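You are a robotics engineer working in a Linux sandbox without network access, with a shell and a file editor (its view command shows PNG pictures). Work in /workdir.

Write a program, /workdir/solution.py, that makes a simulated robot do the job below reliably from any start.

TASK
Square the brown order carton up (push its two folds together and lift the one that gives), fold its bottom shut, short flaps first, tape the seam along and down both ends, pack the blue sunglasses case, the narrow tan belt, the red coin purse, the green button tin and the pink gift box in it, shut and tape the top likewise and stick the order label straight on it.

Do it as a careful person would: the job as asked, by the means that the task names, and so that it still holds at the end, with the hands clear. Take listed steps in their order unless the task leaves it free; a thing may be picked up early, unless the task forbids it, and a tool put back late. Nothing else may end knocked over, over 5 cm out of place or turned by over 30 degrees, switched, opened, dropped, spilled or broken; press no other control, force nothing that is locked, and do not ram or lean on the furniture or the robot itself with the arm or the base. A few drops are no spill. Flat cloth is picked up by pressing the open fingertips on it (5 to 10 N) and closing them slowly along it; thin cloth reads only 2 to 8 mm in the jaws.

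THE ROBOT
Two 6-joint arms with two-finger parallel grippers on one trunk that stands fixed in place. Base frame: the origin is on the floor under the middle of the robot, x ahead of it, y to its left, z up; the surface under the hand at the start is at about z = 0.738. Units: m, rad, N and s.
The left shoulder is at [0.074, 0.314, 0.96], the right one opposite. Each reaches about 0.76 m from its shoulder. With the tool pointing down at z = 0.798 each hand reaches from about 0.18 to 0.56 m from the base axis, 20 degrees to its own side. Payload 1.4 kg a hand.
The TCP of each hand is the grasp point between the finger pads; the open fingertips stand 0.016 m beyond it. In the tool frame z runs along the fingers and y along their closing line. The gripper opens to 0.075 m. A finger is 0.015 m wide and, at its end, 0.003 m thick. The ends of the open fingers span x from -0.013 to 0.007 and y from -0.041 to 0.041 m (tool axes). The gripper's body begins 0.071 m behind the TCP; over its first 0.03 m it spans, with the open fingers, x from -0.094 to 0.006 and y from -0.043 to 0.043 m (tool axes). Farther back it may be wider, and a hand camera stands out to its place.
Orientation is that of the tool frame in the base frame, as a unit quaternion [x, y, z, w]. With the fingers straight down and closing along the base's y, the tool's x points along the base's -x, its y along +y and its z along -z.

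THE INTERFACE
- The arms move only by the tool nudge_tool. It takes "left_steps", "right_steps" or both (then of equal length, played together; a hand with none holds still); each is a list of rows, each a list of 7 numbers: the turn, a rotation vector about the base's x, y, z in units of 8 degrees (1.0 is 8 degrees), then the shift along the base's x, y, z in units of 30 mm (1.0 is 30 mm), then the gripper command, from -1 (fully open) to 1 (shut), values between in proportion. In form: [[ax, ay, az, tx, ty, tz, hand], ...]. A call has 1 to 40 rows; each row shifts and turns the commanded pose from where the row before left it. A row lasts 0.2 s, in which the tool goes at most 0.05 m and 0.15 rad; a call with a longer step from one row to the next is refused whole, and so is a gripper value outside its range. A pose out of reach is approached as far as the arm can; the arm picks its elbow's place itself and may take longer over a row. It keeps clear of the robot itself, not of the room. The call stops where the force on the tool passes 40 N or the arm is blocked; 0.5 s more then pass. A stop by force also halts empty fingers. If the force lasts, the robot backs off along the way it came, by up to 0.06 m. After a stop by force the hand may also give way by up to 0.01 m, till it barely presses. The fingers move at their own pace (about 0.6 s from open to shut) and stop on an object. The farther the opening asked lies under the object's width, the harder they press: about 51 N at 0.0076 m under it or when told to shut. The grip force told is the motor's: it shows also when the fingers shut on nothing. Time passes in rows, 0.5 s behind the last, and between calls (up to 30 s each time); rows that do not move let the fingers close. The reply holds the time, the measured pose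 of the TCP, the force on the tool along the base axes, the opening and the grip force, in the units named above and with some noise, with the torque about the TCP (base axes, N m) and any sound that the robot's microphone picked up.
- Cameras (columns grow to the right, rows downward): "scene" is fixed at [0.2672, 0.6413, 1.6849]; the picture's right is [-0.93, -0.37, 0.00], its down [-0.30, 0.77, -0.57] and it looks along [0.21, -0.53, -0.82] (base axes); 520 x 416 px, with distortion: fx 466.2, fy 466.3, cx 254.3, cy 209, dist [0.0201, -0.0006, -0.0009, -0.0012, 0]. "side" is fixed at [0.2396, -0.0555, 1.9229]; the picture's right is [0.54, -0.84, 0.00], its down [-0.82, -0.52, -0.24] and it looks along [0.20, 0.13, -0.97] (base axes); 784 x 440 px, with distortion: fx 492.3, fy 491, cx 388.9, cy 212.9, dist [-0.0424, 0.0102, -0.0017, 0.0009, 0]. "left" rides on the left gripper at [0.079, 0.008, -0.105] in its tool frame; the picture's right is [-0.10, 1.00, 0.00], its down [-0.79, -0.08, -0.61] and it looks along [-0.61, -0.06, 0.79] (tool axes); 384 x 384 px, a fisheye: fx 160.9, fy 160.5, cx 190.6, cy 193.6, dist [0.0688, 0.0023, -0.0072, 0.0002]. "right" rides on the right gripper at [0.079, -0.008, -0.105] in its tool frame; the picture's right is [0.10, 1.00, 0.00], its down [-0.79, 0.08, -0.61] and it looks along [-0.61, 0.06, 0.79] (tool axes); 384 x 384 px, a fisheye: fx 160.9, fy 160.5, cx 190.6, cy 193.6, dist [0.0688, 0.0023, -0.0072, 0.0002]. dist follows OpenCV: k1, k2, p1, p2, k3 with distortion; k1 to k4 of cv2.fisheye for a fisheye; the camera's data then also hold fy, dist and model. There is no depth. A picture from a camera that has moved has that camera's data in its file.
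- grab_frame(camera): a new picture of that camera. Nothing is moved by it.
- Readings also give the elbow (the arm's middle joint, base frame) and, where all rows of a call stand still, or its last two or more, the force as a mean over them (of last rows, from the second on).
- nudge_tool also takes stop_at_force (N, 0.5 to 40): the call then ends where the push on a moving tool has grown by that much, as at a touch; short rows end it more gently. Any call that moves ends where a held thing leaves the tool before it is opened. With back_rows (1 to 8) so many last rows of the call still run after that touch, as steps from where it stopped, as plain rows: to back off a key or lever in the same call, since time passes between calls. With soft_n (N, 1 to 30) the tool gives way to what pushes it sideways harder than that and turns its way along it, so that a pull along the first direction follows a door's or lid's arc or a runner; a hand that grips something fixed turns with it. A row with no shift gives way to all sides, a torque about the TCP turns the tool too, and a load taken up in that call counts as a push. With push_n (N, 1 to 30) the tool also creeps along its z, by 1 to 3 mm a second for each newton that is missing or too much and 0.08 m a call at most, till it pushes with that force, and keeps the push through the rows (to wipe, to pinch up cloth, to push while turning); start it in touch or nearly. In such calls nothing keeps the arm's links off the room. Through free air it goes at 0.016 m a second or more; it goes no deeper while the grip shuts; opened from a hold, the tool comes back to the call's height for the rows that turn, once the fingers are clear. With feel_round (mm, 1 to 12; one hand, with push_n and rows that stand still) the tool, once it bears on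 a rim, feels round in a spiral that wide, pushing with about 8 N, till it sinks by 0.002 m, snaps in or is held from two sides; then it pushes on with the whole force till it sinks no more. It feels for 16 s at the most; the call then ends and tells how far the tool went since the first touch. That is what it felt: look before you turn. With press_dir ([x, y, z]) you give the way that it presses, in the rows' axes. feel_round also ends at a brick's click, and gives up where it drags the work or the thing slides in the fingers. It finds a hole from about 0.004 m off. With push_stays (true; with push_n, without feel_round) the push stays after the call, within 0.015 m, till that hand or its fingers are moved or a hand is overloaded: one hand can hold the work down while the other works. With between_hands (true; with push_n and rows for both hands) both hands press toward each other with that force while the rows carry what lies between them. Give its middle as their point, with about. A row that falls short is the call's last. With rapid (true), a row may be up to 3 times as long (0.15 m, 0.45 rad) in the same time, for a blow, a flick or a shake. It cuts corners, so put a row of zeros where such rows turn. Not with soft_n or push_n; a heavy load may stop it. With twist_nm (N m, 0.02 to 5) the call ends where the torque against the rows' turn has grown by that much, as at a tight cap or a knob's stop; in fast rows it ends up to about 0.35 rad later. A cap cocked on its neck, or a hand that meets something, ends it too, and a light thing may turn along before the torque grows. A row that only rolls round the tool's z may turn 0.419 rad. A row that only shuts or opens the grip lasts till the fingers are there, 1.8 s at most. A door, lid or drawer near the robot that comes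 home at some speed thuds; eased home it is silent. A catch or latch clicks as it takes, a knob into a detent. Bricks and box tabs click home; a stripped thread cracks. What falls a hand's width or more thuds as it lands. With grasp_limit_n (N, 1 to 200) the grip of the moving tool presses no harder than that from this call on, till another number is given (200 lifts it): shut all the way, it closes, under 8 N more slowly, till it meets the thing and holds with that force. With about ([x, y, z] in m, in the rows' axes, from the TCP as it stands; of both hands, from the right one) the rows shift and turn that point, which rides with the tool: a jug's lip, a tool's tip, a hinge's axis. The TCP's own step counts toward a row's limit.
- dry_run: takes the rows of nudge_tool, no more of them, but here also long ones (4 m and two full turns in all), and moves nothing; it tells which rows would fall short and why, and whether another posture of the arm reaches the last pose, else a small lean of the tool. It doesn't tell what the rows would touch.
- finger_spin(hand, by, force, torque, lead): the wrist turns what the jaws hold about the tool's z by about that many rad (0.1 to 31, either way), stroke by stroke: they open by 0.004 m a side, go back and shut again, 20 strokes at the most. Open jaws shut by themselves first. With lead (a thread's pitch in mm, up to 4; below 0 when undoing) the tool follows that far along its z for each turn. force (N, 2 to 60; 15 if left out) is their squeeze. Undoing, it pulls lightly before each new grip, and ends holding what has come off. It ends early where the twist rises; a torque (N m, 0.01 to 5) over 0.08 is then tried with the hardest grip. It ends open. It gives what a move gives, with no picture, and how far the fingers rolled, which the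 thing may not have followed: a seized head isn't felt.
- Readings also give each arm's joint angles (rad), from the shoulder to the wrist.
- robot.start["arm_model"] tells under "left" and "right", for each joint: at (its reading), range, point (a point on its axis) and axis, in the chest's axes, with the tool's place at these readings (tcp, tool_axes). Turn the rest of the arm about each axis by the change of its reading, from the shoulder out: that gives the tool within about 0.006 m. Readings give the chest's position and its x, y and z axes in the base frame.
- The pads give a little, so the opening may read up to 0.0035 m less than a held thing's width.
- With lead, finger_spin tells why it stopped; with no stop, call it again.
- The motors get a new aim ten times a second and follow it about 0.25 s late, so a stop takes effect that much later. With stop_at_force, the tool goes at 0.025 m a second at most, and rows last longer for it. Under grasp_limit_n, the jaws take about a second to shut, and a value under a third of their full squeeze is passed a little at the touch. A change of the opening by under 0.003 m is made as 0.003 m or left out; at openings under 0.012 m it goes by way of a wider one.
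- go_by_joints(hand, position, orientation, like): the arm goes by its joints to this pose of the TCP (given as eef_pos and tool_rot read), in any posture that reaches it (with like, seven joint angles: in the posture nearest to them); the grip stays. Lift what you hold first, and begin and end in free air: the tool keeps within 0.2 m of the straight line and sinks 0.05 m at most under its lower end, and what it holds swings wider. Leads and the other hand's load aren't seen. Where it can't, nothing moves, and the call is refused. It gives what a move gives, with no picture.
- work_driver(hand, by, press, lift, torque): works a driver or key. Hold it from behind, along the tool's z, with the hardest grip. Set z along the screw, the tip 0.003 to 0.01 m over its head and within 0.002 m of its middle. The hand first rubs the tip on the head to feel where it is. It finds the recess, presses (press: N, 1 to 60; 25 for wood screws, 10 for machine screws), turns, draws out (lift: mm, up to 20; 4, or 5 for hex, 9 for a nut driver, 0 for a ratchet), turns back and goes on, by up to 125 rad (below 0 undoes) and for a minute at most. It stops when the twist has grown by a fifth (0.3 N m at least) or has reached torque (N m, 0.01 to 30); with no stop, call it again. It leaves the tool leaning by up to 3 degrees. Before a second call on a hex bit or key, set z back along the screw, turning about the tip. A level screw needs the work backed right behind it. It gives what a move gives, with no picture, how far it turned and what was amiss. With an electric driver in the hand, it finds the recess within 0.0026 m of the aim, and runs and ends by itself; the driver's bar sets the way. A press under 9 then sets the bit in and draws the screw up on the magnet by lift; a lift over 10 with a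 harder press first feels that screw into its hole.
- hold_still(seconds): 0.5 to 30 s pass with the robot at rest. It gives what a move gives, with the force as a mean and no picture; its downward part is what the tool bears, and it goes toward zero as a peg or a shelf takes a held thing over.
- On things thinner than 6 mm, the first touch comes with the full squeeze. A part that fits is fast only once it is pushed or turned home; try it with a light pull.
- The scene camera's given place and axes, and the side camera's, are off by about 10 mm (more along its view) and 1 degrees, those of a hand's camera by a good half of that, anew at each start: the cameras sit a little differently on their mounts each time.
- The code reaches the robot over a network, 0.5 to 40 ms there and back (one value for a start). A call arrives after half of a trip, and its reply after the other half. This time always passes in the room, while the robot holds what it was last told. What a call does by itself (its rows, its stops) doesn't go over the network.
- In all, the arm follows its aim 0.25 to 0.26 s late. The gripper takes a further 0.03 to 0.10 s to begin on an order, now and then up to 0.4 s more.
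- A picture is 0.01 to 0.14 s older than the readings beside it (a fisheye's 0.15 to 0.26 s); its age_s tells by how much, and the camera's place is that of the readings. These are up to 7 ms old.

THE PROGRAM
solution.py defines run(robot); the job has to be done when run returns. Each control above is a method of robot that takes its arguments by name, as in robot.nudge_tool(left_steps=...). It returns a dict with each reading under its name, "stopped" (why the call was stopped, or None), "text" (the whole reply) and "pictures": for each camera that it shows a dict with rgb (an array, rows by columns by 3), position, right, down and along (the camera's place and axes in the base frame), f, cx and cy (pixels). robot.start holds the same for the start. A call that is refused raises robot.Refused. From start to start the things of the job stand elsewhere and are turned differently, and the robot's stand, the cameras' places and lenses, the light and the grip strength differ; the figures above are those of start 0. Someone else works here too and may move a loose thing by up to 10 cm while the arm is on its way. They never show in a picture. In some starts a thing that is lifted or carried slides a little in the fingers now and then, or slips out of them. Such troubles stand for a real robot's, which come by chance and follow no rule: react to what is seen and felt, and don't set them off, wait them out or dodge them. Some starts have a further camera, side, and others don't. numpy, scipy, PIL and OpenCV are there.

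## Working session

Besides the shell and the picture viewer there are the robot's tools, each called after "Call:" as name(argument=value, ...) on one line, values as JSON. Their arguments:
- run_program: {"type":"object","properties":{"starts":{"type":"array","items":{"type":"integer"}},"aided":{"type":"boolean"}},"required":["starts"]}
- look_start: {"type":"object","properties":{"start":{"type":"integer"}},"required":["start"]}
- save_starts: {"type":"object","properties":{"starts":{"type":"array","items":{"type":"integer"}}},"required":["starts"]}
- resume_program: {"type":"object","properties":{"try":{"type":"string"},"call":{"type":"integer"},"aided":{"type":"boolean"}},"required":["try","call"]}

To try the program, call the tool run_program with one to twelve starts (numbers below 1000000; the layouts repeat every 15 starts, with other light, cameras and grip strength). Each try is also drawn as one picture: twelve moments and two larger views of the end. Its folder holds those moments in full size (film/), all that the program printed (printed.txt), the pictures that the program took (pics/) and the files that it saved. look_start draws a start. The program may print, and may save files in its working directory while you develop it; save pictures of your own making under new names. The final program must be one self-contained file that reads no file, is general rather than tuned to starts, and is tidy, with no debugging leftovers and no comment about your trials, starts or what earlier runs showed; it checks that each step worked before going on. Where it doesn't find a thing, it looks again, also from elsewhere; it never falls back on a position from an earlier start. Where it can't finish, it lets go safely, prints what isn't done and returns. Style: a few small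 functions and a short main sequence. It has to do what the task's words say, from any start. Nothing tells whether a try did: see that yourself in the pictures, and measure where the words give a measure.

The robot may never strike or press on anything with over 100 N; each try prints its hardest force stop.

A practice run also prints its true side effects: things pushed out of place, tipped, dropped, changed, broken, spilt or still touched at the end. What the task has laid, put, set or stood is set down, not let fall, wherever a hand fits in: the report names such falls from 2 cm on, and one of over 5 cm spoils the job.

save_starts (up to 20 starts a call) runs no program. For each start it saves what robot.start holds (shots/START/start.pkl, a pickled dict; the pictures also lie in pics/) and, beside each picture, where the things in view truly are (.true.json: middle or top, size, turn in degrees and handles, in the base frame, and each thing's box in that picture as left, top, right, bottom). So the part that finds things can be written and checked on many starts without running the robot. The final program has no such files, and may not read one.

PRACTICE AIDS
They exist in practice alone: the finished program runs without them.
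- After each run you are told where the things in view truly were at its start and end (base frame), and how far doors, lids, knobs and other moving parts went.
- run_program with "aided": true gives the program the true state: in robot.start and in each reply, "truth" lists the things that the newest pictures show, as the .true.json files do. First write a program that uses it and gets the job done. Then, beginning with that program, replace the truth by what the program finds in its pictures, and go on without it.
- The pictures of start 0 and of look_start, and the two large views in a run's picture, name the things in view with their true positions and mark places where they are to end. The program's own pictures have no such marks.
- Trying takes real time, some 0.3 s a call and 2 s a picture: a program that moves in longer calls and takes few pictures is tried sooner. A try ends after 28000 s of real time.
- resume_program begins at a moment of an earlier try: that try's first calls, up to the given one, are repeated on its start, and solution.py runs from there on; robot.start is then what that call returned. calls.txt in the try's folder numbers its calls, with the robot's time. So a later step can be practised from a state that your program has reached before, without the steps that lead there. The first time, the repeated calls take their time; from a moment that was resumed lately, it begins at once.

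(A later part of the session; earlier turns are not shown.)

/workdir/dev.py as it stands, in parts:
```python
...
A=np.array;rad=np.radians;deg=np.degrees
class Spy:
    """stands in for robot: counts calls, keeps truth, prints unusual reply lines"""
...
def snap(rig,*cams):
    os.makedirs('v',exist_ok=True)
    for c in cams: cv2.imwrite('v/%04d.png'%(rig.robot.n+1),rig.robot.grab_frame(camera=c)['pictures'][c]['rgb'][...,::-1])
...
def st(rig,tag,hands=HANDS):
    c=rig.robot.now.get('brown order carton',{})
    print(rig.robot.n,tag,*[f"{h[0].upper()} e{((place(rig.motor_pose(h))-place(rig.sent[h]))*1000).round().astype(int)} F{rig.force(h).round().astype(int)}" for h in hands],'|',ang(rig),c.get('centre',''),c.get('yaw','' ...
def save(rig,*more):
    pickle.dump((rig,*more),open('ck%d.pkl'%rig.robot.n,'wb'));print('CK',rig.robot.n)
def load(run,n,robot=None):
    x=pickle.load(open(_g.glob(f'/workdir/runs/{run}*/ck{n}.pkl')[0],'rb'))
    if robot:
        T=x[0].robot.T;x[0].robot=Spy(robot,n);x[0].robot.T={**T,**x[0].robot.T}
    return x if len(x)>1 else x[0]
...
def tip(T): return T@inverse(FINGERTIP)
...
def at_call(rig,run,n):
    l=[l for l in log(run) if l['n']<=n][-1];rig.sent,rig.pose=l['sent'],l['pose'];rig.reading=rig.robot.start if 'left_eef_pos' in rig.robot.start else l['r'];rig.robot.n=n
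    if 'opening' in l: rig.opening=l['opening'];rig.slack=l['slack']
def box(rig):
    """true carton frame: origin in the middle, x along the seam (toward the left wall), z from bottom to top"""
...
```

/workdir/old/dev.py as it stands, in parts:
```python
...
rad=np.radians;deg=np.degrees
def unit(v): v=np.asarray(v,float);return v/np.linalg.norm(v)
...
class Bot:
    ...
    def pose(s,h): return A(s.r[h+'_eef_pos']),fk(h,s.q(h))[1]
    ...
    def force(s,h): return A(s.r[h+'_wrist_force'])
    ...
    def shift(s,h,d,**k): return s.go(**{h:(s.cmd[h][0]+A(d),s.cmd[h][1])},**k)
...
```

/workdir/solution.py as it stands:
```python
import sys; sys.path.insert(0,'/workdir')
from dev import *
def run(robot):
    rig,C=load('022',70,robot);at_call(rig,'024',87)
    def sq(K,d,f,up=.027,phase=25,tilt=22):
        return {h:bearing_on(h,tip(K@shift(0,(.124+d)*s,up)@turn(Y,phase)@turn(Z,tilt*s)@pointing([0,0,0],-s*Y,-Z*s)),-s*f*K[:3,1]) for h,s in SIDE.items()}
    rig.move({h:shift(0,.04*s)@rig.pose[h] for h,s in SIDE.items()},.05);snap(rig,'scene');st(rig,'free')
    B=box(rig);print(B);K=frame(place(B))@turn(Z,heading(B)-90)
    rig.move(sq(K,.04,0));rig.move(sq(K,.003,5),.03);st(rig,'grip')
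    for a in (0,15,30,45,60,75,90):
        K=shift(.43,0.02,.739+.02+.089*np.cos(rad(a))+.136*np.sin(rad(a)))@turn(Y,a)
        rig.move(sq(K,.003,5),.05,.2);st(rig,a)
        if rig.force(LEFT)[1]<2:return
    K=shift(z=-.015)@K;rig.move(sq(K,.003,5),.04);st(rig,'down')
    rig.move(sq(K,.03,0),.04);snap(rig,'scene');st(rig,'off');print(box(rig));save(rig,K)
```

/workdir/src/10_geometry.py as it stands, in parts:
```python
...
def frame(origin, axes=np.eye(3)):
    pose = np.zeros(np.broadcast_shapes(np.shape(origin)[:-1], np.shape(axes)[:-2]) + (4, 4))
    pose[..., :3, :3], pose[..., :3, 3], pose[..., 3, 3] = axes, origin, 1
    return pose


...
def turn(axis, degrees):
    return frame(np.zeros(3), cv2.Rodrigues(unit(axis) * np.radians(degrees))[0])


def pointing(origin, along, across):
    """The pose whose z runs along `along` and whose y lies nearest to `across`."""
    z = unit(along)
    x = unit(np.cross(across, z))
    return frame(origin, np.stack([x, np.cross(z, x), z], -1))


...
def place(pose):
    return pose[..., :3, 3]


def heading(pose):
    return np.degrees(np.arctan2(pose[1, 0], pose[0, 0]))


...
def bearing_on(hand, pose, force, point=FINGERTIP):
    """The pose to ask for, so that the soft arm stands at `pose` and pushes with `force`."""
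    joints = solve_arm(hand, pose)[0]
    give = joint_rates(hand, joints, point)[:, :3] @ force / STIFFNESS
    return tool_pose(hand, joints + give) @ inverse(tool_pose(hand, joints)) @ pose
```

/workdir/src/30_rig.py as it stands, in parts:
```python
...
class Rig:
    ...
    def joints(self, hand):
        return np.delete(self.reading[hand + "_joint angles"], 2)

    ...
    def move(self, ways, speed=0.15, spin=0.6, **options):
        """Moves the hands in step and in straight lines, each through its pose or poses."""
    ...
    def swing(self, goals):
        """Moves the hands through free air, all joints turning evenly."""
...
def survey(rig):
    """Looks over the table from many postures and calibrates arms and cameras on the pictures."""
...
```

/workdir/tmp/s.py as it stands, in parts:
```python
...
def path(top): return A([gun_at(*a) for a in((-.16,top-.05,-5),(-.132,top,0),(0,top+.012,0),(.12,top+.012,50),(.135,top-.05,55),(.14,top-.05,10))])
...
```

```bash
cd /workdir; for r in 017 019 020 022 023; do echo "== $r"; tail -n +3 runs/${r}*/solution.py; done; cat runs/019*/printed.txt | cut -c1-150
```

```text
== 017
def run(robot):
    rig,C=load('015',32,robot)
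    def P(h,a,z,t,fa=0,fz=0): return bearing_on(h,tip(C@shift(0,-a,z)@turn(X,-t*SIDE[h])@pointing([0,0,0],-Z,Y)),C[:3,:3]@[0,-fa,fz])
    both=lambda z,f:{LEFT:P(LEFT,.04,z,0,0,f),RIGHT:P(RIGHT,.366,z,0,0,f)}
    rig.move(both(.05,0));rig.move(both(.01,-7),.05)
    C=shift(.41,.245,.739);rig.move(both(.01,-7),.08);rig.move(both(.06,0));save(rig,C)
    for ll,zl,lr,zr,dl,dr in((35,.003,30,.008,0,0),(35,.003,30,.011,0,0),(35,.003,30,.005,0,0),(22,.003,22,.009,0,0),(35,.006,30,.009,0,0),(0,.002,30,.009,0,0),(0,.002,-4,.004,25,25),(35,.004,-4,.004,0,0),(20,.003,8,.004,0,0)):
        t=rig.robot.T['back wall'];C=frame(t['pivot'][:2]+[.739])@turn(Z,deg(np.arctan2(-t['axis'][1],-t['axis'][0])))@shift(0,.41,0)
        z0=t['pivot'][2]-.739
        rig.move({LEFT:[P(LEFT,-.016,z,ll) for z in(.04,zl+.001)],RIGHT:[P(RIGHT,.424,z,lr) for z in(.04,zr)]})
        H=lambda f,z,k=0:{LEFT:P(LEFT,-.002,zl,ll+k*dl,f,0),RIGHT:P(RIGHT,.412,zr+z,lr+k*dr,-f,0)}
        rig.move(H(4,0),.04);zz=[(place(inverse(C)@rig.felt_pose(h)@FINGERTIP)*1000).round(1)[1:] for h in HANDS];o=[]
        for f,k in ((5,0),(10,0),(16,0),(16,1),(23,1),(30,1)):
            rig.move(H(f,.03,k),.06);o.append(rig.robot.T['left wall']['now'])
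            if o[-1]>6 or (f>9 and rig.force(RIGHT)[1]>-3):break
        print((ll,zl,lr,zr),'%.3f'%z0,*zz,o,rig.force(RIGHT).round())
        rig.move({h:[H(4,.03)[h],H(4,0)[h],H(-3,0)[h]] for h in HANDS},.08)
== 019
def run(robot):
    rig,C=load('017',36,robot)
    def P(h,a,z,t,fa=0,fz=0): return bearing_on(h,tip(C@shift(0,-a,z)@turn(X,-t*SIDE[h])@pointing([0,0,0],-Z,Y)),C[:3,:3]@[0,-fa,fz])
    t=rig.robot.T['back wall'];C=frame(t['pivot'][:2]+[.739])@turn(Z,deg(np.arctan2(-t['axis'][1],-t['axis'][0])))@shift(0,.41,0)
    rig.move({LEFT:[P(LEFT,-.016,z,35) for z in(.04,.002)],RIGHT:[P(RIGHT,.424,z,-5) for z in(.04,.002)]})
    rig.move({LEFT:P(LEFT,0,.001,35,2),RIGHT:P(RIGHT,.41,.001,-5,-2)},.04)
    H=lambda f,z:{LEFT:P(LEFT,-.002,0,35,f,-3-f/8),RIGHT:P(RIGHT,.411,z,-5,-f,0)}
    rig.move(H(5,.001),.04)
    for f in (6,12,15,18,21,24):
        rig.move(H(f,.03),.06);st(rig,f)
        if rig.robot.T['left wall']['now']>6:break
    def at(th,f,s,ll,lr,deep=.008):
        p=A([.24+.17*np.cos(rad(th)),.004+.17*np.sin(rad(th))]);u=unit(p)*f
        return {LEFT:P(LEFT,s-.002,.001+.002*(s>0),ll,u[0],0),RIGHT:P(RIGHT,s+p[0]+.004,p[1]-deep,lr,*-u)}
    for a in ((20,7,0,35,-5),(35,6,0,35,-8),(50,5,0,35,-10),(65,5,0,35,-10),(78,4,.03,40,-10),(90,4,.065,45,-8)):
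        rig.move(at(*a),.06);st(rig,a[0])
    snap(rig,'scene','left','right');save(rig,C)
    for top in (90,110,120,130):
        s=.065-.17*np.cos(rad(top));ll=min(60,top-48)
        rig.move(at(top-8,3,s,ll,-3),.06);rig.move(at(top,3,s,ll,-3),.06);st(rig,top)
        rig.move({RIGHT:[at(t,0,s,ll,-3)[RIGHT] for t in np.linspace(top,top-50,6)]});st(rig,'back')
        rig.move({RIGHT:[at(t,0,s,ll,-3)[RIGHT] for t in np.linspace(top-50,top-10,6)]},.08)
    rig.move({RIGHT:[at(t,0,s,ll,-3)[RIGHT] for t in np.linspace(top-10,top-60,6)]});st(rig,'back')
    snap(rig,'scene','left','right');save(rig)
== 020
def run(robot):
    rig,C=load('019',51,robot)
    def P(h,a,z,t,fa=0,fz=0): return bearing_on(h,tip(C@shift(0,-a,z)@turn(X,-t*SIDE[h])@pointing([0,0,0],-Z,Y)),C[:3,:3]@[0,-fa,fz])
    def at(th,s,ll,lr,r=.15):
        c,n=np.cos(rad(th)),np.sin(rad(th))
        return {LEFT:P(LEFT,s-.006+.012*c,.014,ll),RIGHT:P(RIGHT,s+.24+r*c+.007*n,.004+r*n-.007*c,lr)}
    rig.move({LEFT:at(78,.033,45,20)[LEFT],RIGHT:at(78,.033,45,30,.16)[RIGHT]},.06)
    rig.move({RIGHT:[at(t,.033,45,35,.16)[RIGHT] for t in (70,60,50,40,30,20)]},.08);st(rig,'from78')
    s=.033
    for top in (95,110,120,130,137):
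        th=rig.robot.T['left wall']['now']
        rig.move({RIGHT:[at(t,s,45,35,.16 if th<60 else .15)[RIGHT] for t in np.linspace(th-10,min(top,100),6)]},.08)
        s2=.033-.12*np.cos(rad(top));ll=min(65,top-45)
        rig.move(at(top,s2,ll,15),.06);st(rig,top)
        rig.move({h:[at(t,k,ll,15)[h] for t,k in zip(np.linspace(top,top-35,4),np.linspace(s2,s,4))] for h in HANDS},.08);st(rig,'half')
        rig.move({RIGHT:shift(0,-.08,0)@rig.pose[RIGHT]});st(rig,'back')
        rig.robot.hold_still(seconds=3);st(rig,'wait')
    snap(rig,'scene','left','right');save(rig)
== 022
def run(robot):
    rig,C=load('019',51,robot);at_call(rig,'019',65)
    rig.robot.hold_still(seconds=25);st(rig,'wait')
    rig.move({RIGHT:shift(0,-.06,.072)@rig.pose[RIGHT]},.01);st(rig,'off',[RIGHT])
    rig.robot.hold_still(seconds=5);st(rig,'wait')
    snap(rig,'scene');save(rig,C)
== 023
def run(robot):
    rig,C=load('022',70,robot)
    K=frame([.4095,-.0515,.828])@turn(Z,-2)
    def sq(K,d,f,up=.027,phase=25,tilt=22):
        return {h:bearing_on(h,tip(K@shift(0,(.124+d)*s,up)@turn(Y,phase)@turn(Z,tilt*s)@pointing([0,0,0],-s*Y,-Z*s)),-s*f*K[:3,1]) for h,s in SIDE.items()}
    rig.move({LEFT:shift(0,.04,.02)@rig.pose[LEFT],RIGHT:shift(0,-.08,.0)@rig.pose[RIGHT]})
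    rig.opening={h:.06 for h in HANDS}
    rig.swing(sq(K,.04,0,.06));rig.move(sq(K,.02,0));rig.move(sq(K,.003,5),.04);st(rig,'sq');snap(rig,'scene')
    rig.move(sq(shift(z=.02)@K,.003,5),.06);st(rig,'up')
    for a in (0,15,30,45,60,75,90):
        K=shift(.43,0.02,.739+.015+.089*np.cos(rad(a))+.136*np.sin(rad(a)))@turn(Y,a)
        rig.move(sq(K,.003,5),.1)
    st(rig,a);K=shift(z=-.015)@K;rig.move(sq(K,.003,5),.04);st(rig,'down');snap(rig,'scene')
    rig.move(sq(K,.03,0),.04);st(rig,'off');snap(rig,'scene');print(rig.robot.now['left wall'],rig.robot.T['back wall']);save(rig,K)
    rig.opening={LEFT:.075,RIGHT:.075}
    rig.move({h:shift(0,.03*s,.12)@rig.pose[h] for h,s in SIDE.items()})
    rig.swing({LEFT:pointing([.42,0.0,1.09],[.15,-1,-.1],-X),RIGHT:pointing([.53,-.12,1.15],[1,0,-.1],Y)})
    rig.look(LEFT).__setattr__('a',0);T=[rig.felt_pose(RIGHT)]
    rig.swing({RIGHT:pointing([.53,-.09,1.15],[1,0,-.1],Z)});rig.look(LEFT);T.append(rig.felt_pose(RIGHT))
    rig.swing({RIGHT:pointing([.53,-.13,1.15],[1,0,-.1],-Z)});rig.look(LEFT);T.append(rig.felt_pose(RIGHT))
    rig.grip({RIGHT:0});rig.look(LEFT);T.append(rig.felt_pose(RIGHT));save(rig,T)
40 6 L e[ 1  7 -1] F[2 6 6] R e[ -3 -18  -3] F[ 1 -6 -1] | lw=2 [0.414, 0.122, 0.748] -90.0 4
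41 12 L e[ 1 17 -7] F[-1 11  6] R e[ -6 -35  -3] F[ 3 -9  0] | lw=2 [0.415, 0.122, 0.749] -90.0 4
42 15 L e[  2  22 -11] F[ 1 14  7] R e[ -8 -42  -5] F[  0 -14   1] | lw=11 [0.414, 0.122, 0.741] -90.0 0
43 20 L e[ 1 13 -8] F[0 8 2] R e[ -5 -22  -3] F[ 0 -6 -1] | lw=14 [0.414, 0.122, 0.745] -90.0 2
44 35 L e[ 1 11 -7] F[-1  7  1] R e[ -5 -28   0] F[ -3 -10   0] | lw=20 [0.414, 0.123, 0.752] -91.0 6
45 50 L e[ 2  9 -6] F[0 3 1] R e[ -2 -15   2] F[-3 -6  2] | lw=49 [0.416, 0.122, 0.741] -90.0 0
46 65 L e[ 2  9 -6] F[0 4 0] R e[ -3 -17   3] F[-3 -6  3] | lw=64 [0.415, 0.122, 0.742] -91.0 0
!! reach right 2 3 -0.0 [0.592 0.939 0.725 1.54  1.675 0.61 ]
47 78 L e[ 4 16 -7] F[ 2 10  7] R e[ -5 -13   3] F[-3 -5  2] | lw=75 [0.417, 0.104, 0.742] -91.0 0
!! reach right 0 3 0.01 [0.589 0.928 0.738 1.531 1.667 0.605]
  # 48 ['stopped in row 3 (left hand): the force on the tool passed its limit at 40 N (the readings are from after the stop); the commanded pose is no
48 90 L e[0 0 0] F[1 0 2] R e[0 0 0] F[4 0 2] | lw=78 [0.416, 0.09, 0.742] -91.0 0
CK 51
53 90 L e[ 1  6 -6] F[-2  2  0] R e[ 1 -1  1] F[-4 -3 -1] | lw=92 rw=92 [0.416, 0.06, 0.742] -90.0 1
54 back L e[ 0  3 -4] F[0 1 0] R e[2 3 1] F[2 0 0] | lw=42 rw=42 [0.414, 0.057, 0.742] -90.0 0
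57 110 L e[ 0  2 -4] F[-1  1  0] R e[1 0 2] F[-2 -2  0] | lw=113 rw=113 [0.415, 0.0, 0.744] -90.0 1
58 back L e[ 0  1 -3] F[-2  2  0] R e[1 5 1] F[4 0 1] | lw=62 rw=62 [0.414, -0.001, 0.741] -90.0 0
61 120 L e[-1  1 -4] F[ 0  1 -1] R e[-1  0  1] F[-5 -4  1] | lw=124 rw=124 [0.413, -0.028, 0.743] -90.0 1
62 back L e[-1  1 -4] F[ 0  1 -1] R e[ 1  5 -1] F[3 0 1] | lw=72 rw=72 [0.413, -0.029, 0.741] -90.0 0
65 130 L e[-1  1 -3] F[ 0  2 -3] R e[-3 -5  4] F[-3 -5  4] | ltf=2 lw=135 rw=135 [0.408, -0.06, 0.746] -92.0 2
66 back L e[-1  0 -3] F[ 0 -1 -1] R e[-3  5  6] F[ 3 -1 12] | ltf=1 lw=83 rw=83 [0.408, -0.06, 0.741] -92.0 0
68 back L e[-1  0 -3] F[ 0 -1  0] R e[-3 -1  5] F[ 2 -3  7] | ltf=1 lw=70 rw=70 [0.408, -0.059, 0.741] -92.0 0
CK 71
```

```bash
cd /workdir; cat > exp.py <<'E'
from dev import *
def flat(rig):
    t=rig.robot.T['back wall'];z=rig.robot.T['brown order carton']['foot_top_z'][0]
    return frame(t['pivot'][:2]+[rig.__dict__.setdefault('table',z)])@turn(Z,deg(np.arctan2(-t['axis'][1],-t['axis'][0])))@shift(0,.41,0)
def P(C,h,a,z,t,fa=0,fz=0): return bearing_on(h,tip(C@shift(0,-a,z)@turn(X,-t*SIDE[h])@turn(Y,-8)@pointing([0,0,0],-Z,Y)),C[:3,:3]@[0,-fa,fz])
def slide(rig,goal):
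    C=flat(rig);both=lambda C,z,f:{LEFT:P(C,LEFT,.04,z,0,0,f),RIGHT:P(C,RIGHT,.366,z,0,0,f)}
    rig.opening={h:0 for h in HANDS}
    rig.swing(both(C,.12,0));rig.move(both(C,.03,0));rig.move(both(C,.01,-7),.05)
    rig.move(both(goal,.01,-7),.08);rig.move({RIGHT:both(goal,.08,0)[RIGHT]});rig.move(both(goal,.08,0));snap(rig,'scene');st(rig,'slid')
def square(rig):
    C=flat(rig)
    rig.move({LEFT:[P(C,LEFT,-.016,z,35) for z in(.04,.002)],RIGHT:[P(C,RIGHT,.424,z,-5) for z in(.04,.002)]})
    rig.move({LEFT:P(C,LEFT,0,.001,35,2),RIGHT:P(C,RIGHT,.41,.001,-5,-2)},.04)
    H=lambda f,z:{LEFT:P(C,LEFT,-.002,0,35,f,-3-f/8),RIGHT:P(C,RIGHT,.411,z,-5,-f,0)}
    rig.move(H(5,.001),.04)
    for f in (6,12,15,18,21,24):
        rig.move(H(f,.03),.06)
        if rig.robot.T['left wall']['now']>6:break
    st(rig,f)
    def at(th,f,s,ll,lr,zl,deep=.008):
        p=A([.24+.17*np.cos(rad(th)),.004+.17*np.sin(rad(th))]);u=unit(p)*f
        return {LEFT:P(C,LEFT,s-.002,zl,ll,u[0],0),RIGHT:P(C,RIGHT,s+p[0]+.004,p[1]-deep,lr,*-u)}
    for a in ((20,7,0,35,-5,.001),(35,6,0,35,-8,.001),(50,5,0,35,-10,.001),(65,5,0,35,-10,.003),(78,4,.03,40,-10,.008),(90,4,.065,45,-8,.012),(105,3,.11,55,-3,.014),(120,3,.15,60,-3,.014),(130,3,.175,60,-3,.014)):
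        rig.move(at(*a),.06)
        if a[0] in(50,90,130):st(rig,a[0])
    rig.robot.hold_still(seconds=25)
    rig.move({RIGHT:shift(0,-.06,.072)@rig.pose[RIGHT]},.012);snap(rig,'scene');st(rig,'off',[RIGHT])
def sq(K,d,f,up=.027,phase=25,tilt=22):
    return {h:bearing_on(h,tip(K@shift(0,(.124+d)*s,up)@turn(Y,phase)@turn(Z,tilt*s)@pointing([0,0,0],-s*Y,-Z*s)),-s*f*K[:3,1]) for h,s in SIDE.items()}
def stand(rig):
    rig.move({LEFT:shift(0,.04,.02)@rig.pose[LEFT],RIGHT:shift(0,-.08,.0)@rig.pose[RIGHT]})
    B=box(rig);K=frame(place(B))@turn(Z,heading(B)-90)
    rig.opening={h:.06 for h in HANDS}
    rig.swing(sq(K,.04,0,.06));rig.move(sq(K,.02,0));rig.move(sq(K,.003,5),.04);st(rig,'sq')
    rig.move(sq(shift(z=.02)@K,.003,5),.06)
    for a in (0,15,30,45,60,75,90):
        K=shift(.43,0.02,rig.table+.018+.089*np.cos(rad(a))+.136*np.sin(rad(a)))@turn(Y,a)
        rig.move(sq(K,.003,5),.1)
        if rig.force(LEFT)[1]<3:st(rig,a);return
    K=shift(z=-.015)@K;rig.move(sq(K,.003,5),.04);st(rig,'down')
    rig.move(sq(K,.03,0),.04);snap(rig,'scene');st(rig,'off');save(rig)
E
cat > solution.py <<'E'
import sys; sys.path.insert(0,'/workdir')
from exp import *
def run(robot):
    rig=Rig(Spy(robot));survey(rig);snap(rig,'scene');flat(rig)
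    slide(rig,shift(.40,.235,rig.table));square(rig);save(rig);stand(rig)
E
```

```text
(no output)
```

Call:
run_program(starts=[19,34], aided=true)

```text
start 19: the program ran to its end; ended at 103 s after 60 calls; force stops 0; side effects: none; picture: runs/027_start19/film.png
truly, at the start (base frame, m): blue sunglasses case middle [0.521, 0.509, 0.757], turned -55.0 degrees; brown order carton inside top [0.467, 0.159, 0.824], turned -95.0 degrees; narrow tan belt middle [0.565, 0.595, 0.754], turned -58.0 degrees; red coin purse middle [0.47, 0.43, 0.752], turned -53.0 degrees; green button tin middle [0.617, 0.51, 0.751], turned -38.0 degrees; pink gift box middle [0.419, 0.51, 0.755], turned -64.0 degrees; order label middle [0.549, -0.458, 0.811], turned -74.0 degrees; brown order carton back bottom flap middle [0.403, -0.006, 0.747], turned to 0.0 degrees (shut 90.0, open 0.0); brown order carton right bottom flap middle [0.404, -0.041, 0.741], turned to -0.0 degrees (shut 90.0, open 0.0); brown order carton front bottom flap middle [0.418, 0.163, 0.738], turned to 0.0 degrees (shut 90.0, open 0.0); brown order carton left bottom flap middle [0.425, 0.198, 0.744], turned to 0.0 degrees (shut 90.0, open 0.0); brown order carton back wall middle [0.497, -0.014, 0.747], turned to 178.0 degrees (shut 90.0, open 0.0); brown order carton left wall middle [0.514, 0.19, 0.744], turned to 2.0 degrees (shut 90.0, open 0.0); brown order carton back top flap middle [0.59, -0.022, 0.747], turned to 0.0 degrees (shut 90.0, open 0.0); cream picking tray middle [0.519, 0.508, 0.742], turned -58.0 degrees; brown order carton front top flap middle [0.605, 0.147, 0.738], turned to 0.0 degrees (shut 90.0, open 0.0)
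truly, at the end (base frame, m): blue sunglasses case middle [0.521, 0.509, 0.757], turned -55.0 degrees; brown order carton inside top [0.362, 0.064, 0.828], turned -84.0 degrees; narrow tan belt middle [0.565, 0.595, 0.754], turned -58.0 degrees; red coin purse middle [0.47, 0.43, 0.752], turned -53.0 degrees; green button tin middle [0.617, 0.51, 0.751], turned -38.0 degrees; pink gift box middle [0.419, 0.51, 0.755], turned -64.0 degrees; order label middle [0.549, -0.458, 0.811], turned -74.0 degrees; brown order carton right wall middle [0.421, -0.078, 0.829], turned to 72.9 degrees (shut 90.0, open 0.0); brown order carton left wall middle [0.396, 0.165, 0.823], turned to 72.9 degrees (shut 90.0, open 0.0); brown order carton left top flap middle [0.486, 0.174, 0.824], turned to -0.0 degrees (shut 90.0, open 0.0); brown order carton right top flap middle [0.51, -0.068, 0.83], turned to 0.7 degrees (shut 90.0, open 0.0); brown order carton back wall middle [0.41, 0.021, 0.909], turned to 107.1 degrees (shut 90.0, open 0.0); brown order carton back top flap middle [0.503, 0.031, 0.91], turned to 0.1 degrees (shut 90.0, open 0.0); brown order carton right bottom flap middle [0.331, -0.087, 0.828], turned to -0.0 degrees (shut 90.0, open 0.0); brown order carton left bottom flap middle [0.307, 0.156, 0.822], turned to 0.0 degrees (shut 90.0, open 0.0); brown order carton back bottom flap middle [0.317, 0.012, 0.908], turned to 0.2 degrees (shut 90.0, open 0.0)
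truly, parts that move: brown order carton back bottom flap turns from 90 (shut) to 0 (open) degrees: 0 at the start, 0 to 0.2 on the way, 0.2 at the end; brown order carton right bottom flap turns from 90 (shut) to 0 (open) degrees: -0 at the start, -0 to -0 on the way, -0 at the end; brown order carton front bottom flap turns from 90 (shut) to 0 (open) degrees: 0 at the start, 0 to 0.1 on the way, 0.1 at the end; brown order carton left bottom flap turns from 90 (shut) to 0 (open) degrees: 0 at the start, 0 to 0 on the way, 0 at the end; brown order carton back wall turns from 90 (shut) to 0 (open) degrees: 178 at the start, 45 to 178 on the way, 107.1 at the end; brown order carton left wall turns from 90 (shut) to 0 (open) degrees: 2 at the start, 2 to 135 on the way, 72.9 at the end; brown order carton back top flap turns from 90 (shut) to 0 (open) degrees: 0 at the start, 0 to 0.1 on the way, 0.1 at the end; brown order carton front top flap turns from 90 (shut) to 0 (open) degrees: 0 at the start, 0 to 0 on the way, 0 at the end
32 slid L e[ 1  3 -1] F[-1  1 -1] R e[ 1 -1 -1] F[1 1 0] | lw=2 rw=2   
40 21 L e[  7  33 -20] F[-1 18  6] R e[-12 -59 -10] F[  2 -17   2] | lw=11 rw=11   
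43 50 L e[ 2 11 -6] F[0 4 0] R e[ -4 -15   2] F[-3 -5  1] | lw=49 rw=49   
46 90 L e[ 1  7 -5] F[-1  2  0] R e[-2 -6 -1] F[2 1 1] | lw=95 rw=95   
49 130 L e[ 0  5 -5] F[ 0  4 -3] R e[ -4 -11   3] F[ 1 -2  6] | lw=135 rw=135   
52 off R e[ 1  0 -2] F[ 0  1 -2] | lw=87 rw=87   
CK 52
56 sq L e[1 6 0] F[-2 15  4] R e[ 4 -6  5] F[  1 -11   5] | lw=55 rw=55   
60 30 L e[ 1  1 -3] F[-1 -1 -1] R e[ 1 -2 -4] F[ 0  0 -2] | lw=71 rw=71

start 34: the program ran to its end; ended at 100 s after 58 calls; force stops 0; side effects: none; picture: runs/027_start34/film.png
truly, at the start (base frame, m): blue sunglasses case middle [0.521, 0.509, 0.756], turned -55.0 degrees; brown order carton inside top [0.467, 0.159, 0.823], turned -95.0 degrees; narrow tan belt middle [0.565, 0.595, 0.753], turned -58.0 degrees; red coin purse middle [0.47, 0.43, 0.751], turned -53.0 degrees; green button tin middle [0.617, 0.51, 0.75], turned -38.0 degrees; pink gift box middle [0.419, 0.51, 0.754], turned -64.0 degrees; order label middle [0.549, -0.458, 0.81], turned -74.0 degrees; brown order carton back bottom flap middle [0.403, -0.006, 0.746], turned to 0.0 degrees (shut 90.0, open 0.0); brown order carton front bottom flap middle [0.418, 0.163, 0.737], turned to 0.0 degrees (shut 90.0, open 0.0); brown order carton back wall middle [0.497, -0.014, 0.746], turned to 178.0 degrees (shut 90.0, open 0.0); brown order carton left bottom flap middle [0.425, 0.198, 0.744], turned to 0.0 degrees (shut 90.0, open 0.0); brown order carton left wall middle [0.514, 0.19, 0.744], turned to 2.0 degrees (shut 90.0, open 0.0); brown order carton back top flap middle [0.59, -0.022, 0.746], turned to 0.0 degrees (shut 90.0, open 0.0); red tape gun middle [0.488, -0.281, 0.764], turned 3.0 degrees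; brown order carton front top flap middle [0.605, 0.147, 0.737], turned to 0.0 degrees (shut 90.0, open 0.0); brown order carton left top flap middle [0.604, 0.183, 0.744], turned to 0.0 degrees (shut 90.0, open 0.0)
truly, at the end (base frame, m): brown order carton middle [0.422, 0.071, 0.737], turned -84.0 degrees; blue sunglasses case middle [0.521, 0.509, 0.756], turned -55.0 degrees; brown order carton inside top [0.377, 0.067, 0.823], turned -84.0 degrees; narrow tan belt middle [0.565, 0.595, 0.753], turned -58.0 degrees; red coin purse middle [0.47, 0.43, 0.751], turned -53.0 degrees; green button tin middle [0.617, 0.51, 0.75], turned -38.0 degrees; pink gift box middle [0.419, 0.51, 0.754], turned -64.0 degrees; order label middle [0.549, -0.458, 0.81], turned -74.0 degrees; brown order carton left wall middle [0.412, 0.167, 0.82], turned to 72.6 degrees (shut 90.0, open 0.0); brown order carton right wall middle [0.437, -0.075, 0.819], turned to 72.6 degrees (shut 90.0, open 0.0); brown order carton left top flap middle [0.501, 0.177, 0.82], turned to 0.0 degrees (shut 90.0, open 0.0); brown order carton back wall middle [0.427, 0.021, 0.903], turned to 107.4 degrees (shut 90.0, open 0.0); brown order carton right bottom flap middle [0.348, -0.084, 0.819], turned to -0.0 degrees (shut 90.0, open 0.0); brown order carton right top flap middle [0.526, -0.065, 0.819], turned to 0.3 degrees (shut 90.0, open 0.0); brown order carton back top flap middle [0.52, 0.031, 0.903], turned to 0.1 degrees (shut 90.0, open 0.0); brown order carton left bottom flap middle [0.322, 0.158, 0.82], turned to 0.0 degrees (shut 90.0, open 0.0)
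truly, parts that move: brown order carton back bottom flap turns from 90 (shut) to 0 (open) degrees: 0 at the start, 0 to 0.2 on the way, 0.2 at the end; brown order carton front bottom flap turns from 90 (shut) to 0 (open) degrees: 0 at the start, 0 to 0 on the way, 0 at the end; brown order carton back wall turns from 90 (shut) to 0 (open) degrees: 178 at the start, 45 to 178 on the way, 107.4 at the end; brown order carton left bottom flap turns from 90 (shut) to 0 (open) degrees: 0 at the start, 0 to 0 on the way, 0 at the end; brown order carton left wall turns from 90 (shut) to 0 (open) degrees: 2 at the start, 2 to 135 on the way, 72.6 at the end; brown order carton back top flap turns from 90 (shut) to 0 (open) degrees: 0 at the start, 0 to 0.1 on the way, 0.1 at the end; brown order carton front top flap turns from 90 (shut) to 0 (open) degrees: 0 at the start, 0 to 0 on the way, 0 at the end; brown order carton left top flap turns from 90 (shut) to 0 (open) degrees: 0 at the start, 0 to 0 on the way, 0 at the end
32 slid L e[ 1  2 -2] F[0 0 0] R e[ 0 -1 -2] F[ 0 -1 -1] | lw=2 rw=2   
38 15 L e[  6  23 -12] F[ 1 16  8] R e[ -9 -43  -5] F[  1 -12   0] | lw=11 rw=11   
41 50 L e[ 2 13 -8] F[-1  3  0] R e[ -2 -15   2] F[-2 -4  1] | lw=49 rw=49   
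44 90 L e[ 1  6 -5] F[ 0  2 -1] R e[-3 -7  0] F[-1 -2  0] | lw=96 rw=96   
47 130 L e[-1  5 -5] F[-1  5 -2] R e[ -4 -12   3] F[ 1 -2  6] | lw=135 rw=135   
50 off R e[ 0 -1 -2] F[1 0 0] | lw=87 rw=87 [0.419, -0.053, 0.743] -90.0 3
CK 50
54 sq L e[ 0  6 -1] F[-2 14  3] R e[ 3 -6  6] F[  2 -12   4] | lw=56 rw=56 [0.432, 0.002, 0.737] -93.0 0
58 30 L e[ 1  1 -2] F[ 0  0 -1] R e[ 1 -1 -3] F[0 0 0] | lw=72 rw=72 [0.422, 0.071, 0.737] -84.0 0
```

```bash
cd /workdir; cat > solution.py <<'E'
import sys; sys.path.insert(0,'/workdir')
from exp import *
def run(robot):
    rig,C=load('022',70,robot);at_call(rig,'023',77)
    for z,a in ((.87,0),(.89,0),(.91,0),(.93,0),(.93,10),(.93,20),(.93,25),(.93,30),(.93,35),(.93,45),(.93,60),(.93,75),(.93,90)):
        K=shift(.43,0.02,z)@turn(Y,a)
        rig.move(sq(K,.003,5),.05,.2);st(rig,(z,a))
        if rig.force(LEFT)[1]<3:print(rig.reading['text']);return
E
```

```text
(no output)
```

Call:
resume_program(try="023_start4", call=77, aided=true)

```text
start 4: the program ran to its end; ended at 140 s after 8 calls; force stops 0; side effects: none; picture: runs/028_start4/film.png
truly, at the start (base frame, m): brown order carton middle [0.511, 0.155, 0.741], turned -95.0 degrees; blue sunglasses case middle [0.521, 0.509, 0.76], turned -55.0 degrees; brown order carton inside top [0.467, 0.159, 0.828], turned -95.0 degrees; narrow tan belt middle [0.565, 0.595, 0.757], turned -58.0 degrees; red coin purse middle [0.47, 0.43, 0.755], turned -53.0 degrees; green button tin middle [0.617, 0.51, 0.755], turned -38.0 degrees; pink gift box middle [0.419, 0.51, 0.758], turned -64.0 degrees; order label middle [0.549, -0.458, 0.814], turned -74.0 degrees; brown order carton back bottom flap middle [0.403, -0.006, 0.751], turned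 to 0.0 degrees (shut 90.0, open 0.0); brown order carton right bottom flap middle [0.404, -0.041, 0.744], turned to -0.0 degrees (shut 90.0, open 0.0); brown order carton front bottom flap middle [0.418, 0.163, 0.741], turned to 0.0 degrees (shut 90.0, open 0.0); brown order carton back wall middle [0.497, -0.014, 0.751], turned to 178.0 degrees (shut 90.0, open 0.0); brown order carton left bottom flap middle [0.425, 0.198, 0.748], turned to 0.0 degrees (shut 90.0, open 0.0); brown order carton left wall middle [0.514, 0.19, 0.748], turned to 2.0 degrees (shut 90.0, open 0.0); brown order carton back top flap middle [0.59, -0.022, 0.751], turned to 0.0 degrees (shut 90.0, open 0.0); cream picking tray middle [0.519, 0.508, 0.745], turned -58.0 degrees
truly, at the end (base frame, m): brown order carton middle [0.382, 0.051, 0.741], turned -76.0 degrees; blue sunglasses case middle [0.521, 0.509, 0.76], turned -55.0 degrees; brown order carton inside top [0.339, 0.04, 0.828], turned -76.0 degrees; narrow tan belt middle [0.565, 0.595, 0.757], turned -58.0 degrees; red coin purse middle [0.47, 0.43, 0.755], turned -53.0 degrees; green button tin middle [0.617, 0.51, 0.755], turned -38.0 degrees; pink gift box middle [0.419, 0.51, 0.758], turned -64.0 degrees; order label middle [0.549, -0.458, 0.814], turned -74.0 degrees; brown order carton back top flap middle [0.48, 0.041, 0.912], turned to 0.2 degrees (shut 90.0, open 0.0); brown order carton left top flap middle [0.445, 0.173, 0.827], turned to 1.3 degrees (shut 90.0, open 0.0); brown order carton right wall middle [0.415, -0.084, 0.826], turned to 78.7 degrees (shut 90.0, open 0.0); brown order carton back wall middle [0.389, 0.018, 0.912], turned to 101.3 degrees (shut 90.0, open 0.0); brown order carton right top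 flap middle [0.502, -0.062, 0.827], turned to -0.0 degrees (shut 90.0, open 0.0); brown order carton left wall middle [0.357, 0.153, 0.827], turned to 78.7 degrees (shut 90.0, open 0.0); brown order carton right bottom flap middle [0.327, -0.105, 0.825], turned to -0.0 degrees (shut 90.0, open 0.0); brown order carton back bottom flap middle [0.298, -0.004, 0.911], turned to 0.6 degrees (shut 90.0, open 0.0)
truly, parts that move: brown order carton back bottom flap turns from 90 (shut) to 0 (open) degrees: 0 at the start, 0 to 0.6 on the way, 0.6 at the end; brown order carton right bottom flap turns from 90 (shut) to 0 (open) degrees: -0 at the start, -0 to -0 on the way, -0 at the end; brown order carton front bottom flap turns from 90 (shut) to 0 (open) degrees: 0 at the start, 0 to 0 on the way, 0 at the end; brown order carton back wall turns from 90 (shut) to 0 (open) degrees: 178 at the start, 90.9 to 178 on the way, 101.3 at the end; brown order carton left bottom flap turns from 90 (shut) to 0 (open) degrees: 0 at the start, 0 to 0 on the way, 0 at the end; brown order carton left wall turns from 90 (shut) to 0 (open) degrees: 2 at the start, 2 to 89.1 on the way, 78.7 at the end; brown order carton back top flap turns from 90 (shut) to 0 (open) degrees: 0 at the start, 0 to 0.2 on the way, 0.2 at the end; brown order carton right wall turns from 90 (shut) to 0 (open) degrees: 88.2 at the start, 78.7 to 89.1 on the way, 78.7 at the end
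78 (0.87, 0) L e[ 6  3 -5] F[ 1  8 -2] R e[ 6  0 -3] F[ 1 -9 -2] | ltf=1 lw=88 rw=88 [0.43, 0.024, 0.777] -89.0 2
79 (0.89, 0) L e[ 6  2 -4] F[ 2 10 -3] R e[ 6  0 -5] F[  1 -11  -2] | ltf=1 lw=88 rw=88 [0.431, 0.024, 0.797] -89.0 2
80 (0.91, 0) L e[ 6  3 -4] F[ 1 10 -2] R e[ 7  0 -4] F[  1 -10  -2] | ltf=1 lw=88 rw=88 [0.429, 0.024, 0.817] -89.0 2
81 (0.93, 0) L e[ 5  3 -5] F[-1  9 -2] R e[ 7  0 -5] F[ -1 -10  -2] | ltf=1 lw=88 rw=88 [0.428, 0.024, 0.835] -89.0 3
82 (0.93, 10) L e[ 4  3 -4] F[ 0  8 -1] R e[ 7  1 -5] F[ 0 -9 -3] | ltf=1 lw=89 rw=88 [0.41, 0.025, 0.839] -89.0 14
83 (0.93, 20) L e[ 2  3 -2] F[-1 10  0] R e[ 7  0 -5] F[  0 -10  -1] | ltf=1 lw=89 rw=89 [0.393, 0.025, 0.846] -88.0 24
84 (0.93, 25) L e[ 3  3 -2] F[-2  8  0] R e[ 7  0 -6] F[-1 -7 -1] | ltf=1 lw=89 rw=89 [0.385, 0.025, 0.85] -89.0 30
85 (0.93, 30) L e[ 1  0 -1] F[-1  0  0] R e[ 5  3 -3] F[1 1 0] | ltf=1 lw=78 rw=78 [0.382, 0.051, 0.741] -76.0 1
time: 140.3
left_eef_pos: [0.4359, 0.1606, 0.9663]
left_tool_rot: [-0.421, 0.68, -0.568, -0.194]
left_wrist_force: [-1.1, 0.0, 0.3]
left_wrist_torque: [0.05, -0.02, 0.01]
left_finger_gap: 0.0598
left_gripper_force: 0.1
left_joint angles: [-0.087, 0.445, 0.0, 2.009, 0.251, 0.314, 1.34]
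left_elbow: [0.1931, 0.312, 1.1979]
right_eef_pos: [0.4424, -0.1191, 0.9653]
right_tool_rot: [0.453, 0.66, 0.56, -0.214]
right_wrist_force: [0.8, 0.6, -0.4]
right_wrist_torque: [-0.01, -0.03, -0.01]
right_finger_gap: 0.06
right_gripper_force: 0.1
right_joint angles: [0.028, 0.428, 0.0, 2.11, -0.124, 0.386, 1.731]
right_elbow: [0.1888, -0.2962, 1.1999]
left joints allow a turn about the tool's z of: [3.491, -0.698]
right joints allow a turn about the tool's z of: [0.175, -3.84]
chest position: [-0.0001, -0.0001, 0.9602]
chest axes: [[1.0, 0.0, 0.0], [0.0, 1.0, 0.0], [0.0, 0.0, 1.0]]
stops so far: 1, the hardest at 40 N
```

```bash
cd /workdir; cat > solution.py <<'E'
import sys; sys.path.insert(0,'/workdir')
from exp import *
def run(robot):
    rig,C=load('022',70,robot);at_call(rig,'023',77)
    K=shift(.43,.02,.85);rig.move(sq(K,.003,5),.1);K=shift(.43,.02,.83);rig.move(sq(K,.003,5),.1);rig.move(sq(K,.03,0))
    for ph,up,tl in ((45,.027,22),(45,0.005,22),(25,0.005,30)):
        B=box(rig);K=frame(place(B))@turn(Z,heading(B)-90)
        S=lambda K,d,f:sq(K,d,f,up,ph,tl)
        rig.move(S(K,.05,0));rig.move(S(K,.003,5),.04);st(rig,'sq')
        for a in (0,10,15,20,25,30,35,45,60,75):
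            K=shift(.43,0.02,.739+.018+.089*np.cos(rad(a))+.136*np.sin(rad(a)))@turn(Y,a)
            rig.move(S(K,.003,5),.1,.3)
            if rig.force(LEFT)[1]<3:break
        st(rig,(ph,a))
        if a==75:return
        rig.move({h:shift(0,.04*s)@rig.pose[h] for h,s in SIDE.items()})
E
```

```text
(no output)
```

Call:
resume_program(try="023_start4", call=77, aided=true)

```text
start 4: the program ran to its end; ended at 160 s after 25 calls; force stops 0; side effects: none; picture: runs/029_start4/film.png
truly, at the start (base frame, m): brown order carton middle [0.511, 0.155, 0.741], turned -95.0 degrees; blue sunglasses case middle [0.521, 0.509, 0.76], turned -55.0 degrees; brown order carton inside top [0.467, 0.159, 0.828], turned -95.0 degrees; narrow tan belt middle [0.565, 0.595, 0.757], turned -58.0 degrees; red coin purse middle [0.47, 0.43, 0.755], turned -53.0 degrees; green button tin middle [0.617, 0.51, 0.755], turned -38.0 degrees; pink gift box middle [0.419, 0.51, 0.758], turned -64.0 degrees; order label middle [0.549, -0.458, 0.814], turned -74.0 degrees; brown order carton back bottom flap middle [0.403, -0.006, 0.751], turned to 0.0 degrees (shut 90.0, open 0.0); brown order carton right bottom flap middle [0.404, -0.041, 0.744], turned to -0.0 degrees (shut 90.0, open 0.0); brown order carton front bottom flap middle [0.418, 0.163, 0.741], turned to 0.0 degrees (shut 90.0, open 0.0); brown order carton back wall middle [0.497, -0.014, 0.751], turned to 178.0 degrees (shut 90.0, open 0.0); brown order carton left bottom flap middle [0.425, 0.198, 0.748], turned to 0.0 degrees (shut 90.0, open 0.0); brown order carton left wall middle [0.514, 0.19, 0.748], turned to 2.0 degrees (shut 90.0, open 0.0); brown order carton back top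 flap middle [0.59, -0.022, 0.751], turned to 0.0 degrees (shut 90.0, open 0.0); cream picking tray middle [0.519, 0.508, 0.745], turned -58.0 degrees
truly, at the end (base frame, m): brown order carton middle [0.432, 0.04, 0.741], turned -85.0 degrees; blue sunglasses case middle [0.521, 0.509, 0.76], turned -55.0 degrees; brown order carton inside top [0.387, 0.037, 0.828], turned -85.0 degrees; narrow tan belt middle [0.565, 0.595, 0.757], turned -58.0 degrees; red coin purse middle [0.47, 0.43, 0.755], turned -53.0 degrees; green button tin middle [0.617, 0.51, 0.755], turned -38.0 degrees; pink gift box middle [0.419, 0.51, 0.758], turned -64.0 degrees; order label middle [0.549, -0.458, 0.814], turned -74.0 degrees; brown order carton left wall middle [0.423, 0.15, 0.827], turned to 82.3 degrees (shut 90.0, open 0.0); brown order carton right wall middle [0.443, -0.093, 0.827], turned to 82.3 degrees (shut 90.0, open 0.0); brown order carton right bottom flap middle [0.353, -0.1, 0.827], turned to -0.0 degrees (shut 90.0, open 0.0); brown order carton left top flap middle [0.513, 0.157, 0.827], turned to 1.2 degrees (shut 90.0, open 0.0); brown order carton left bottom flap middle [0.333, 0.143, 0.827], turned to -0.0 degrees (shut 90.0, open 0.0); brown order carton right top flap middle [0.532, -0.085, 0.827], turned to 0.0 degrees (shut 90.0, open 0.0); brown order carton back wall middle [0.434, 0.018, 0.913], turned to 97.7 degrees (shut 90.0, open 0.0); brown order carton back bottom flap middle [0.34, 0.01, 0.913], turned to 0.5 degrees (shut 90.0, open 0.0)
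truly, parts that move: brown order carton back bottom flap turns from 90 (shut) to 0 (open) degrees: 0 at the start, 0 to 0.5 on the way, 0.5 at the end; brown order carton right bottom flap turns from 90 (shut) to 0 (open) degrees: -0 at the start, -0 to -0 on the way, -0 at the end; brown order carton front bottom flap turns from 90 (shut) to 0 (open) degrees: 0 at the start, 0 to 0.7 on the way, 0.7 at the end; brown order carton back wall turns from 90 (shut) to 0 (open) degrees: 178 at the start, 90.7 to 178 on the way, 97.7 at the end; brown order carton left bottom flap turns from 90 (shut) to 0 (open) degrees: 0 at the start, 0 to 0 on the way, -0 at the end; brown order carton left wall turns from 90 (shut) to 0 (open) degrees: 2 at the start, 2 to 89.3 on the way, 82.3 at the end; brown order carton back top flap turns from 90 (shut) to 0 (open) degrees: 0 at the start, 0 to 0.3 on the way, 0.3 at the end; brown order carton right wall turns from 90 (shut) to 0 (open) degrees: 88.2 at the start, 73.2 to 89.3 on the way, 82.3 at the end
82 sq L e[1 3 0] F[ 0 11  0] R e[4 0 1] F[  0 -11   3] | ltf=1 lw=89 rw=89 [0.435, 0.025, 0.741] -89.0 0
85 (45, 15) L e[-1  0 -1] F[-1  2 -1] R e[ 4  3 -5] F[-1 -2 -1] | ltf=1 lw=73 rw=73 [0.426, 0.038, 0.761] -87.0 10
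88 sq L e[-1  2  1] F[-4  9  2] R e[ 5 -1  2] F[  3 -11   2] | ltf=1 lw=87 rw=87 [0.432, 0.044, 0.741] -84.0 0
95 (45, 35) L e[1 0 1] F[-2  1  2] R e[ 3  4 -7] F[ 0 -3 -2] | ltf=1 lw=76 rw=76 [0.411, 0.04, 0.756] -90.0 7
98 sq L e[5 5 0] F[-1 14  4] R e[ 8 -1  0] F[ -2 -14   3] | ltf=1 lw=88 rw=88 [0.418, 0.037, 0.741] -90.0 0
101 (25, 15) L e[ 2  2 -4] F[-1  2 -1] R e[ 8  1 -4] F[ 1 -4 -1] | ltf=1 lw=75 rw=75 [0.433, 0.033, 0.761] -86.0 9
```

```bash
cd /workdir; cat > solution.py <<'E'
import sys; sys.path.insert(0,'/workdir')
from exp import *
def run(robot):
    rig,C=load('022',70,robot);at_call(rig,'024',86)
    K=lambda a,x=0,z=0:shift(.43+x,0.02,z+.739+.015+.089*np.cos(rad(27))+.136*np.sin(rad(27)))@turn(Y,a)
    S=lambda a,b,x=0,z=0,f=5:{LEFT:sq(K(a,x,z),.003,f)[LEFT],RIGHT:sq(K(b,x,z),.003,f)[RIGHT]}
    for a in ((27,27),(27,27,0,.01),(27,27,.02,.01),(26,26,0,.01),(26,28,0,.01),(26,30,0,.01),(26,33,0,.01),(25,36,0,.01),(26,24,0,.01),(28,22,0,.01),(30,20,0,.01),(33,18,0,.01)):
        rig.move(S(*a),.05,.2);st(rig,a)
        if rig.force(LEFT)[1]<3:break
        print('    ',rig.joints(LEFT),rig.joints(RIGHT))
E
```

```text
(no output)
```

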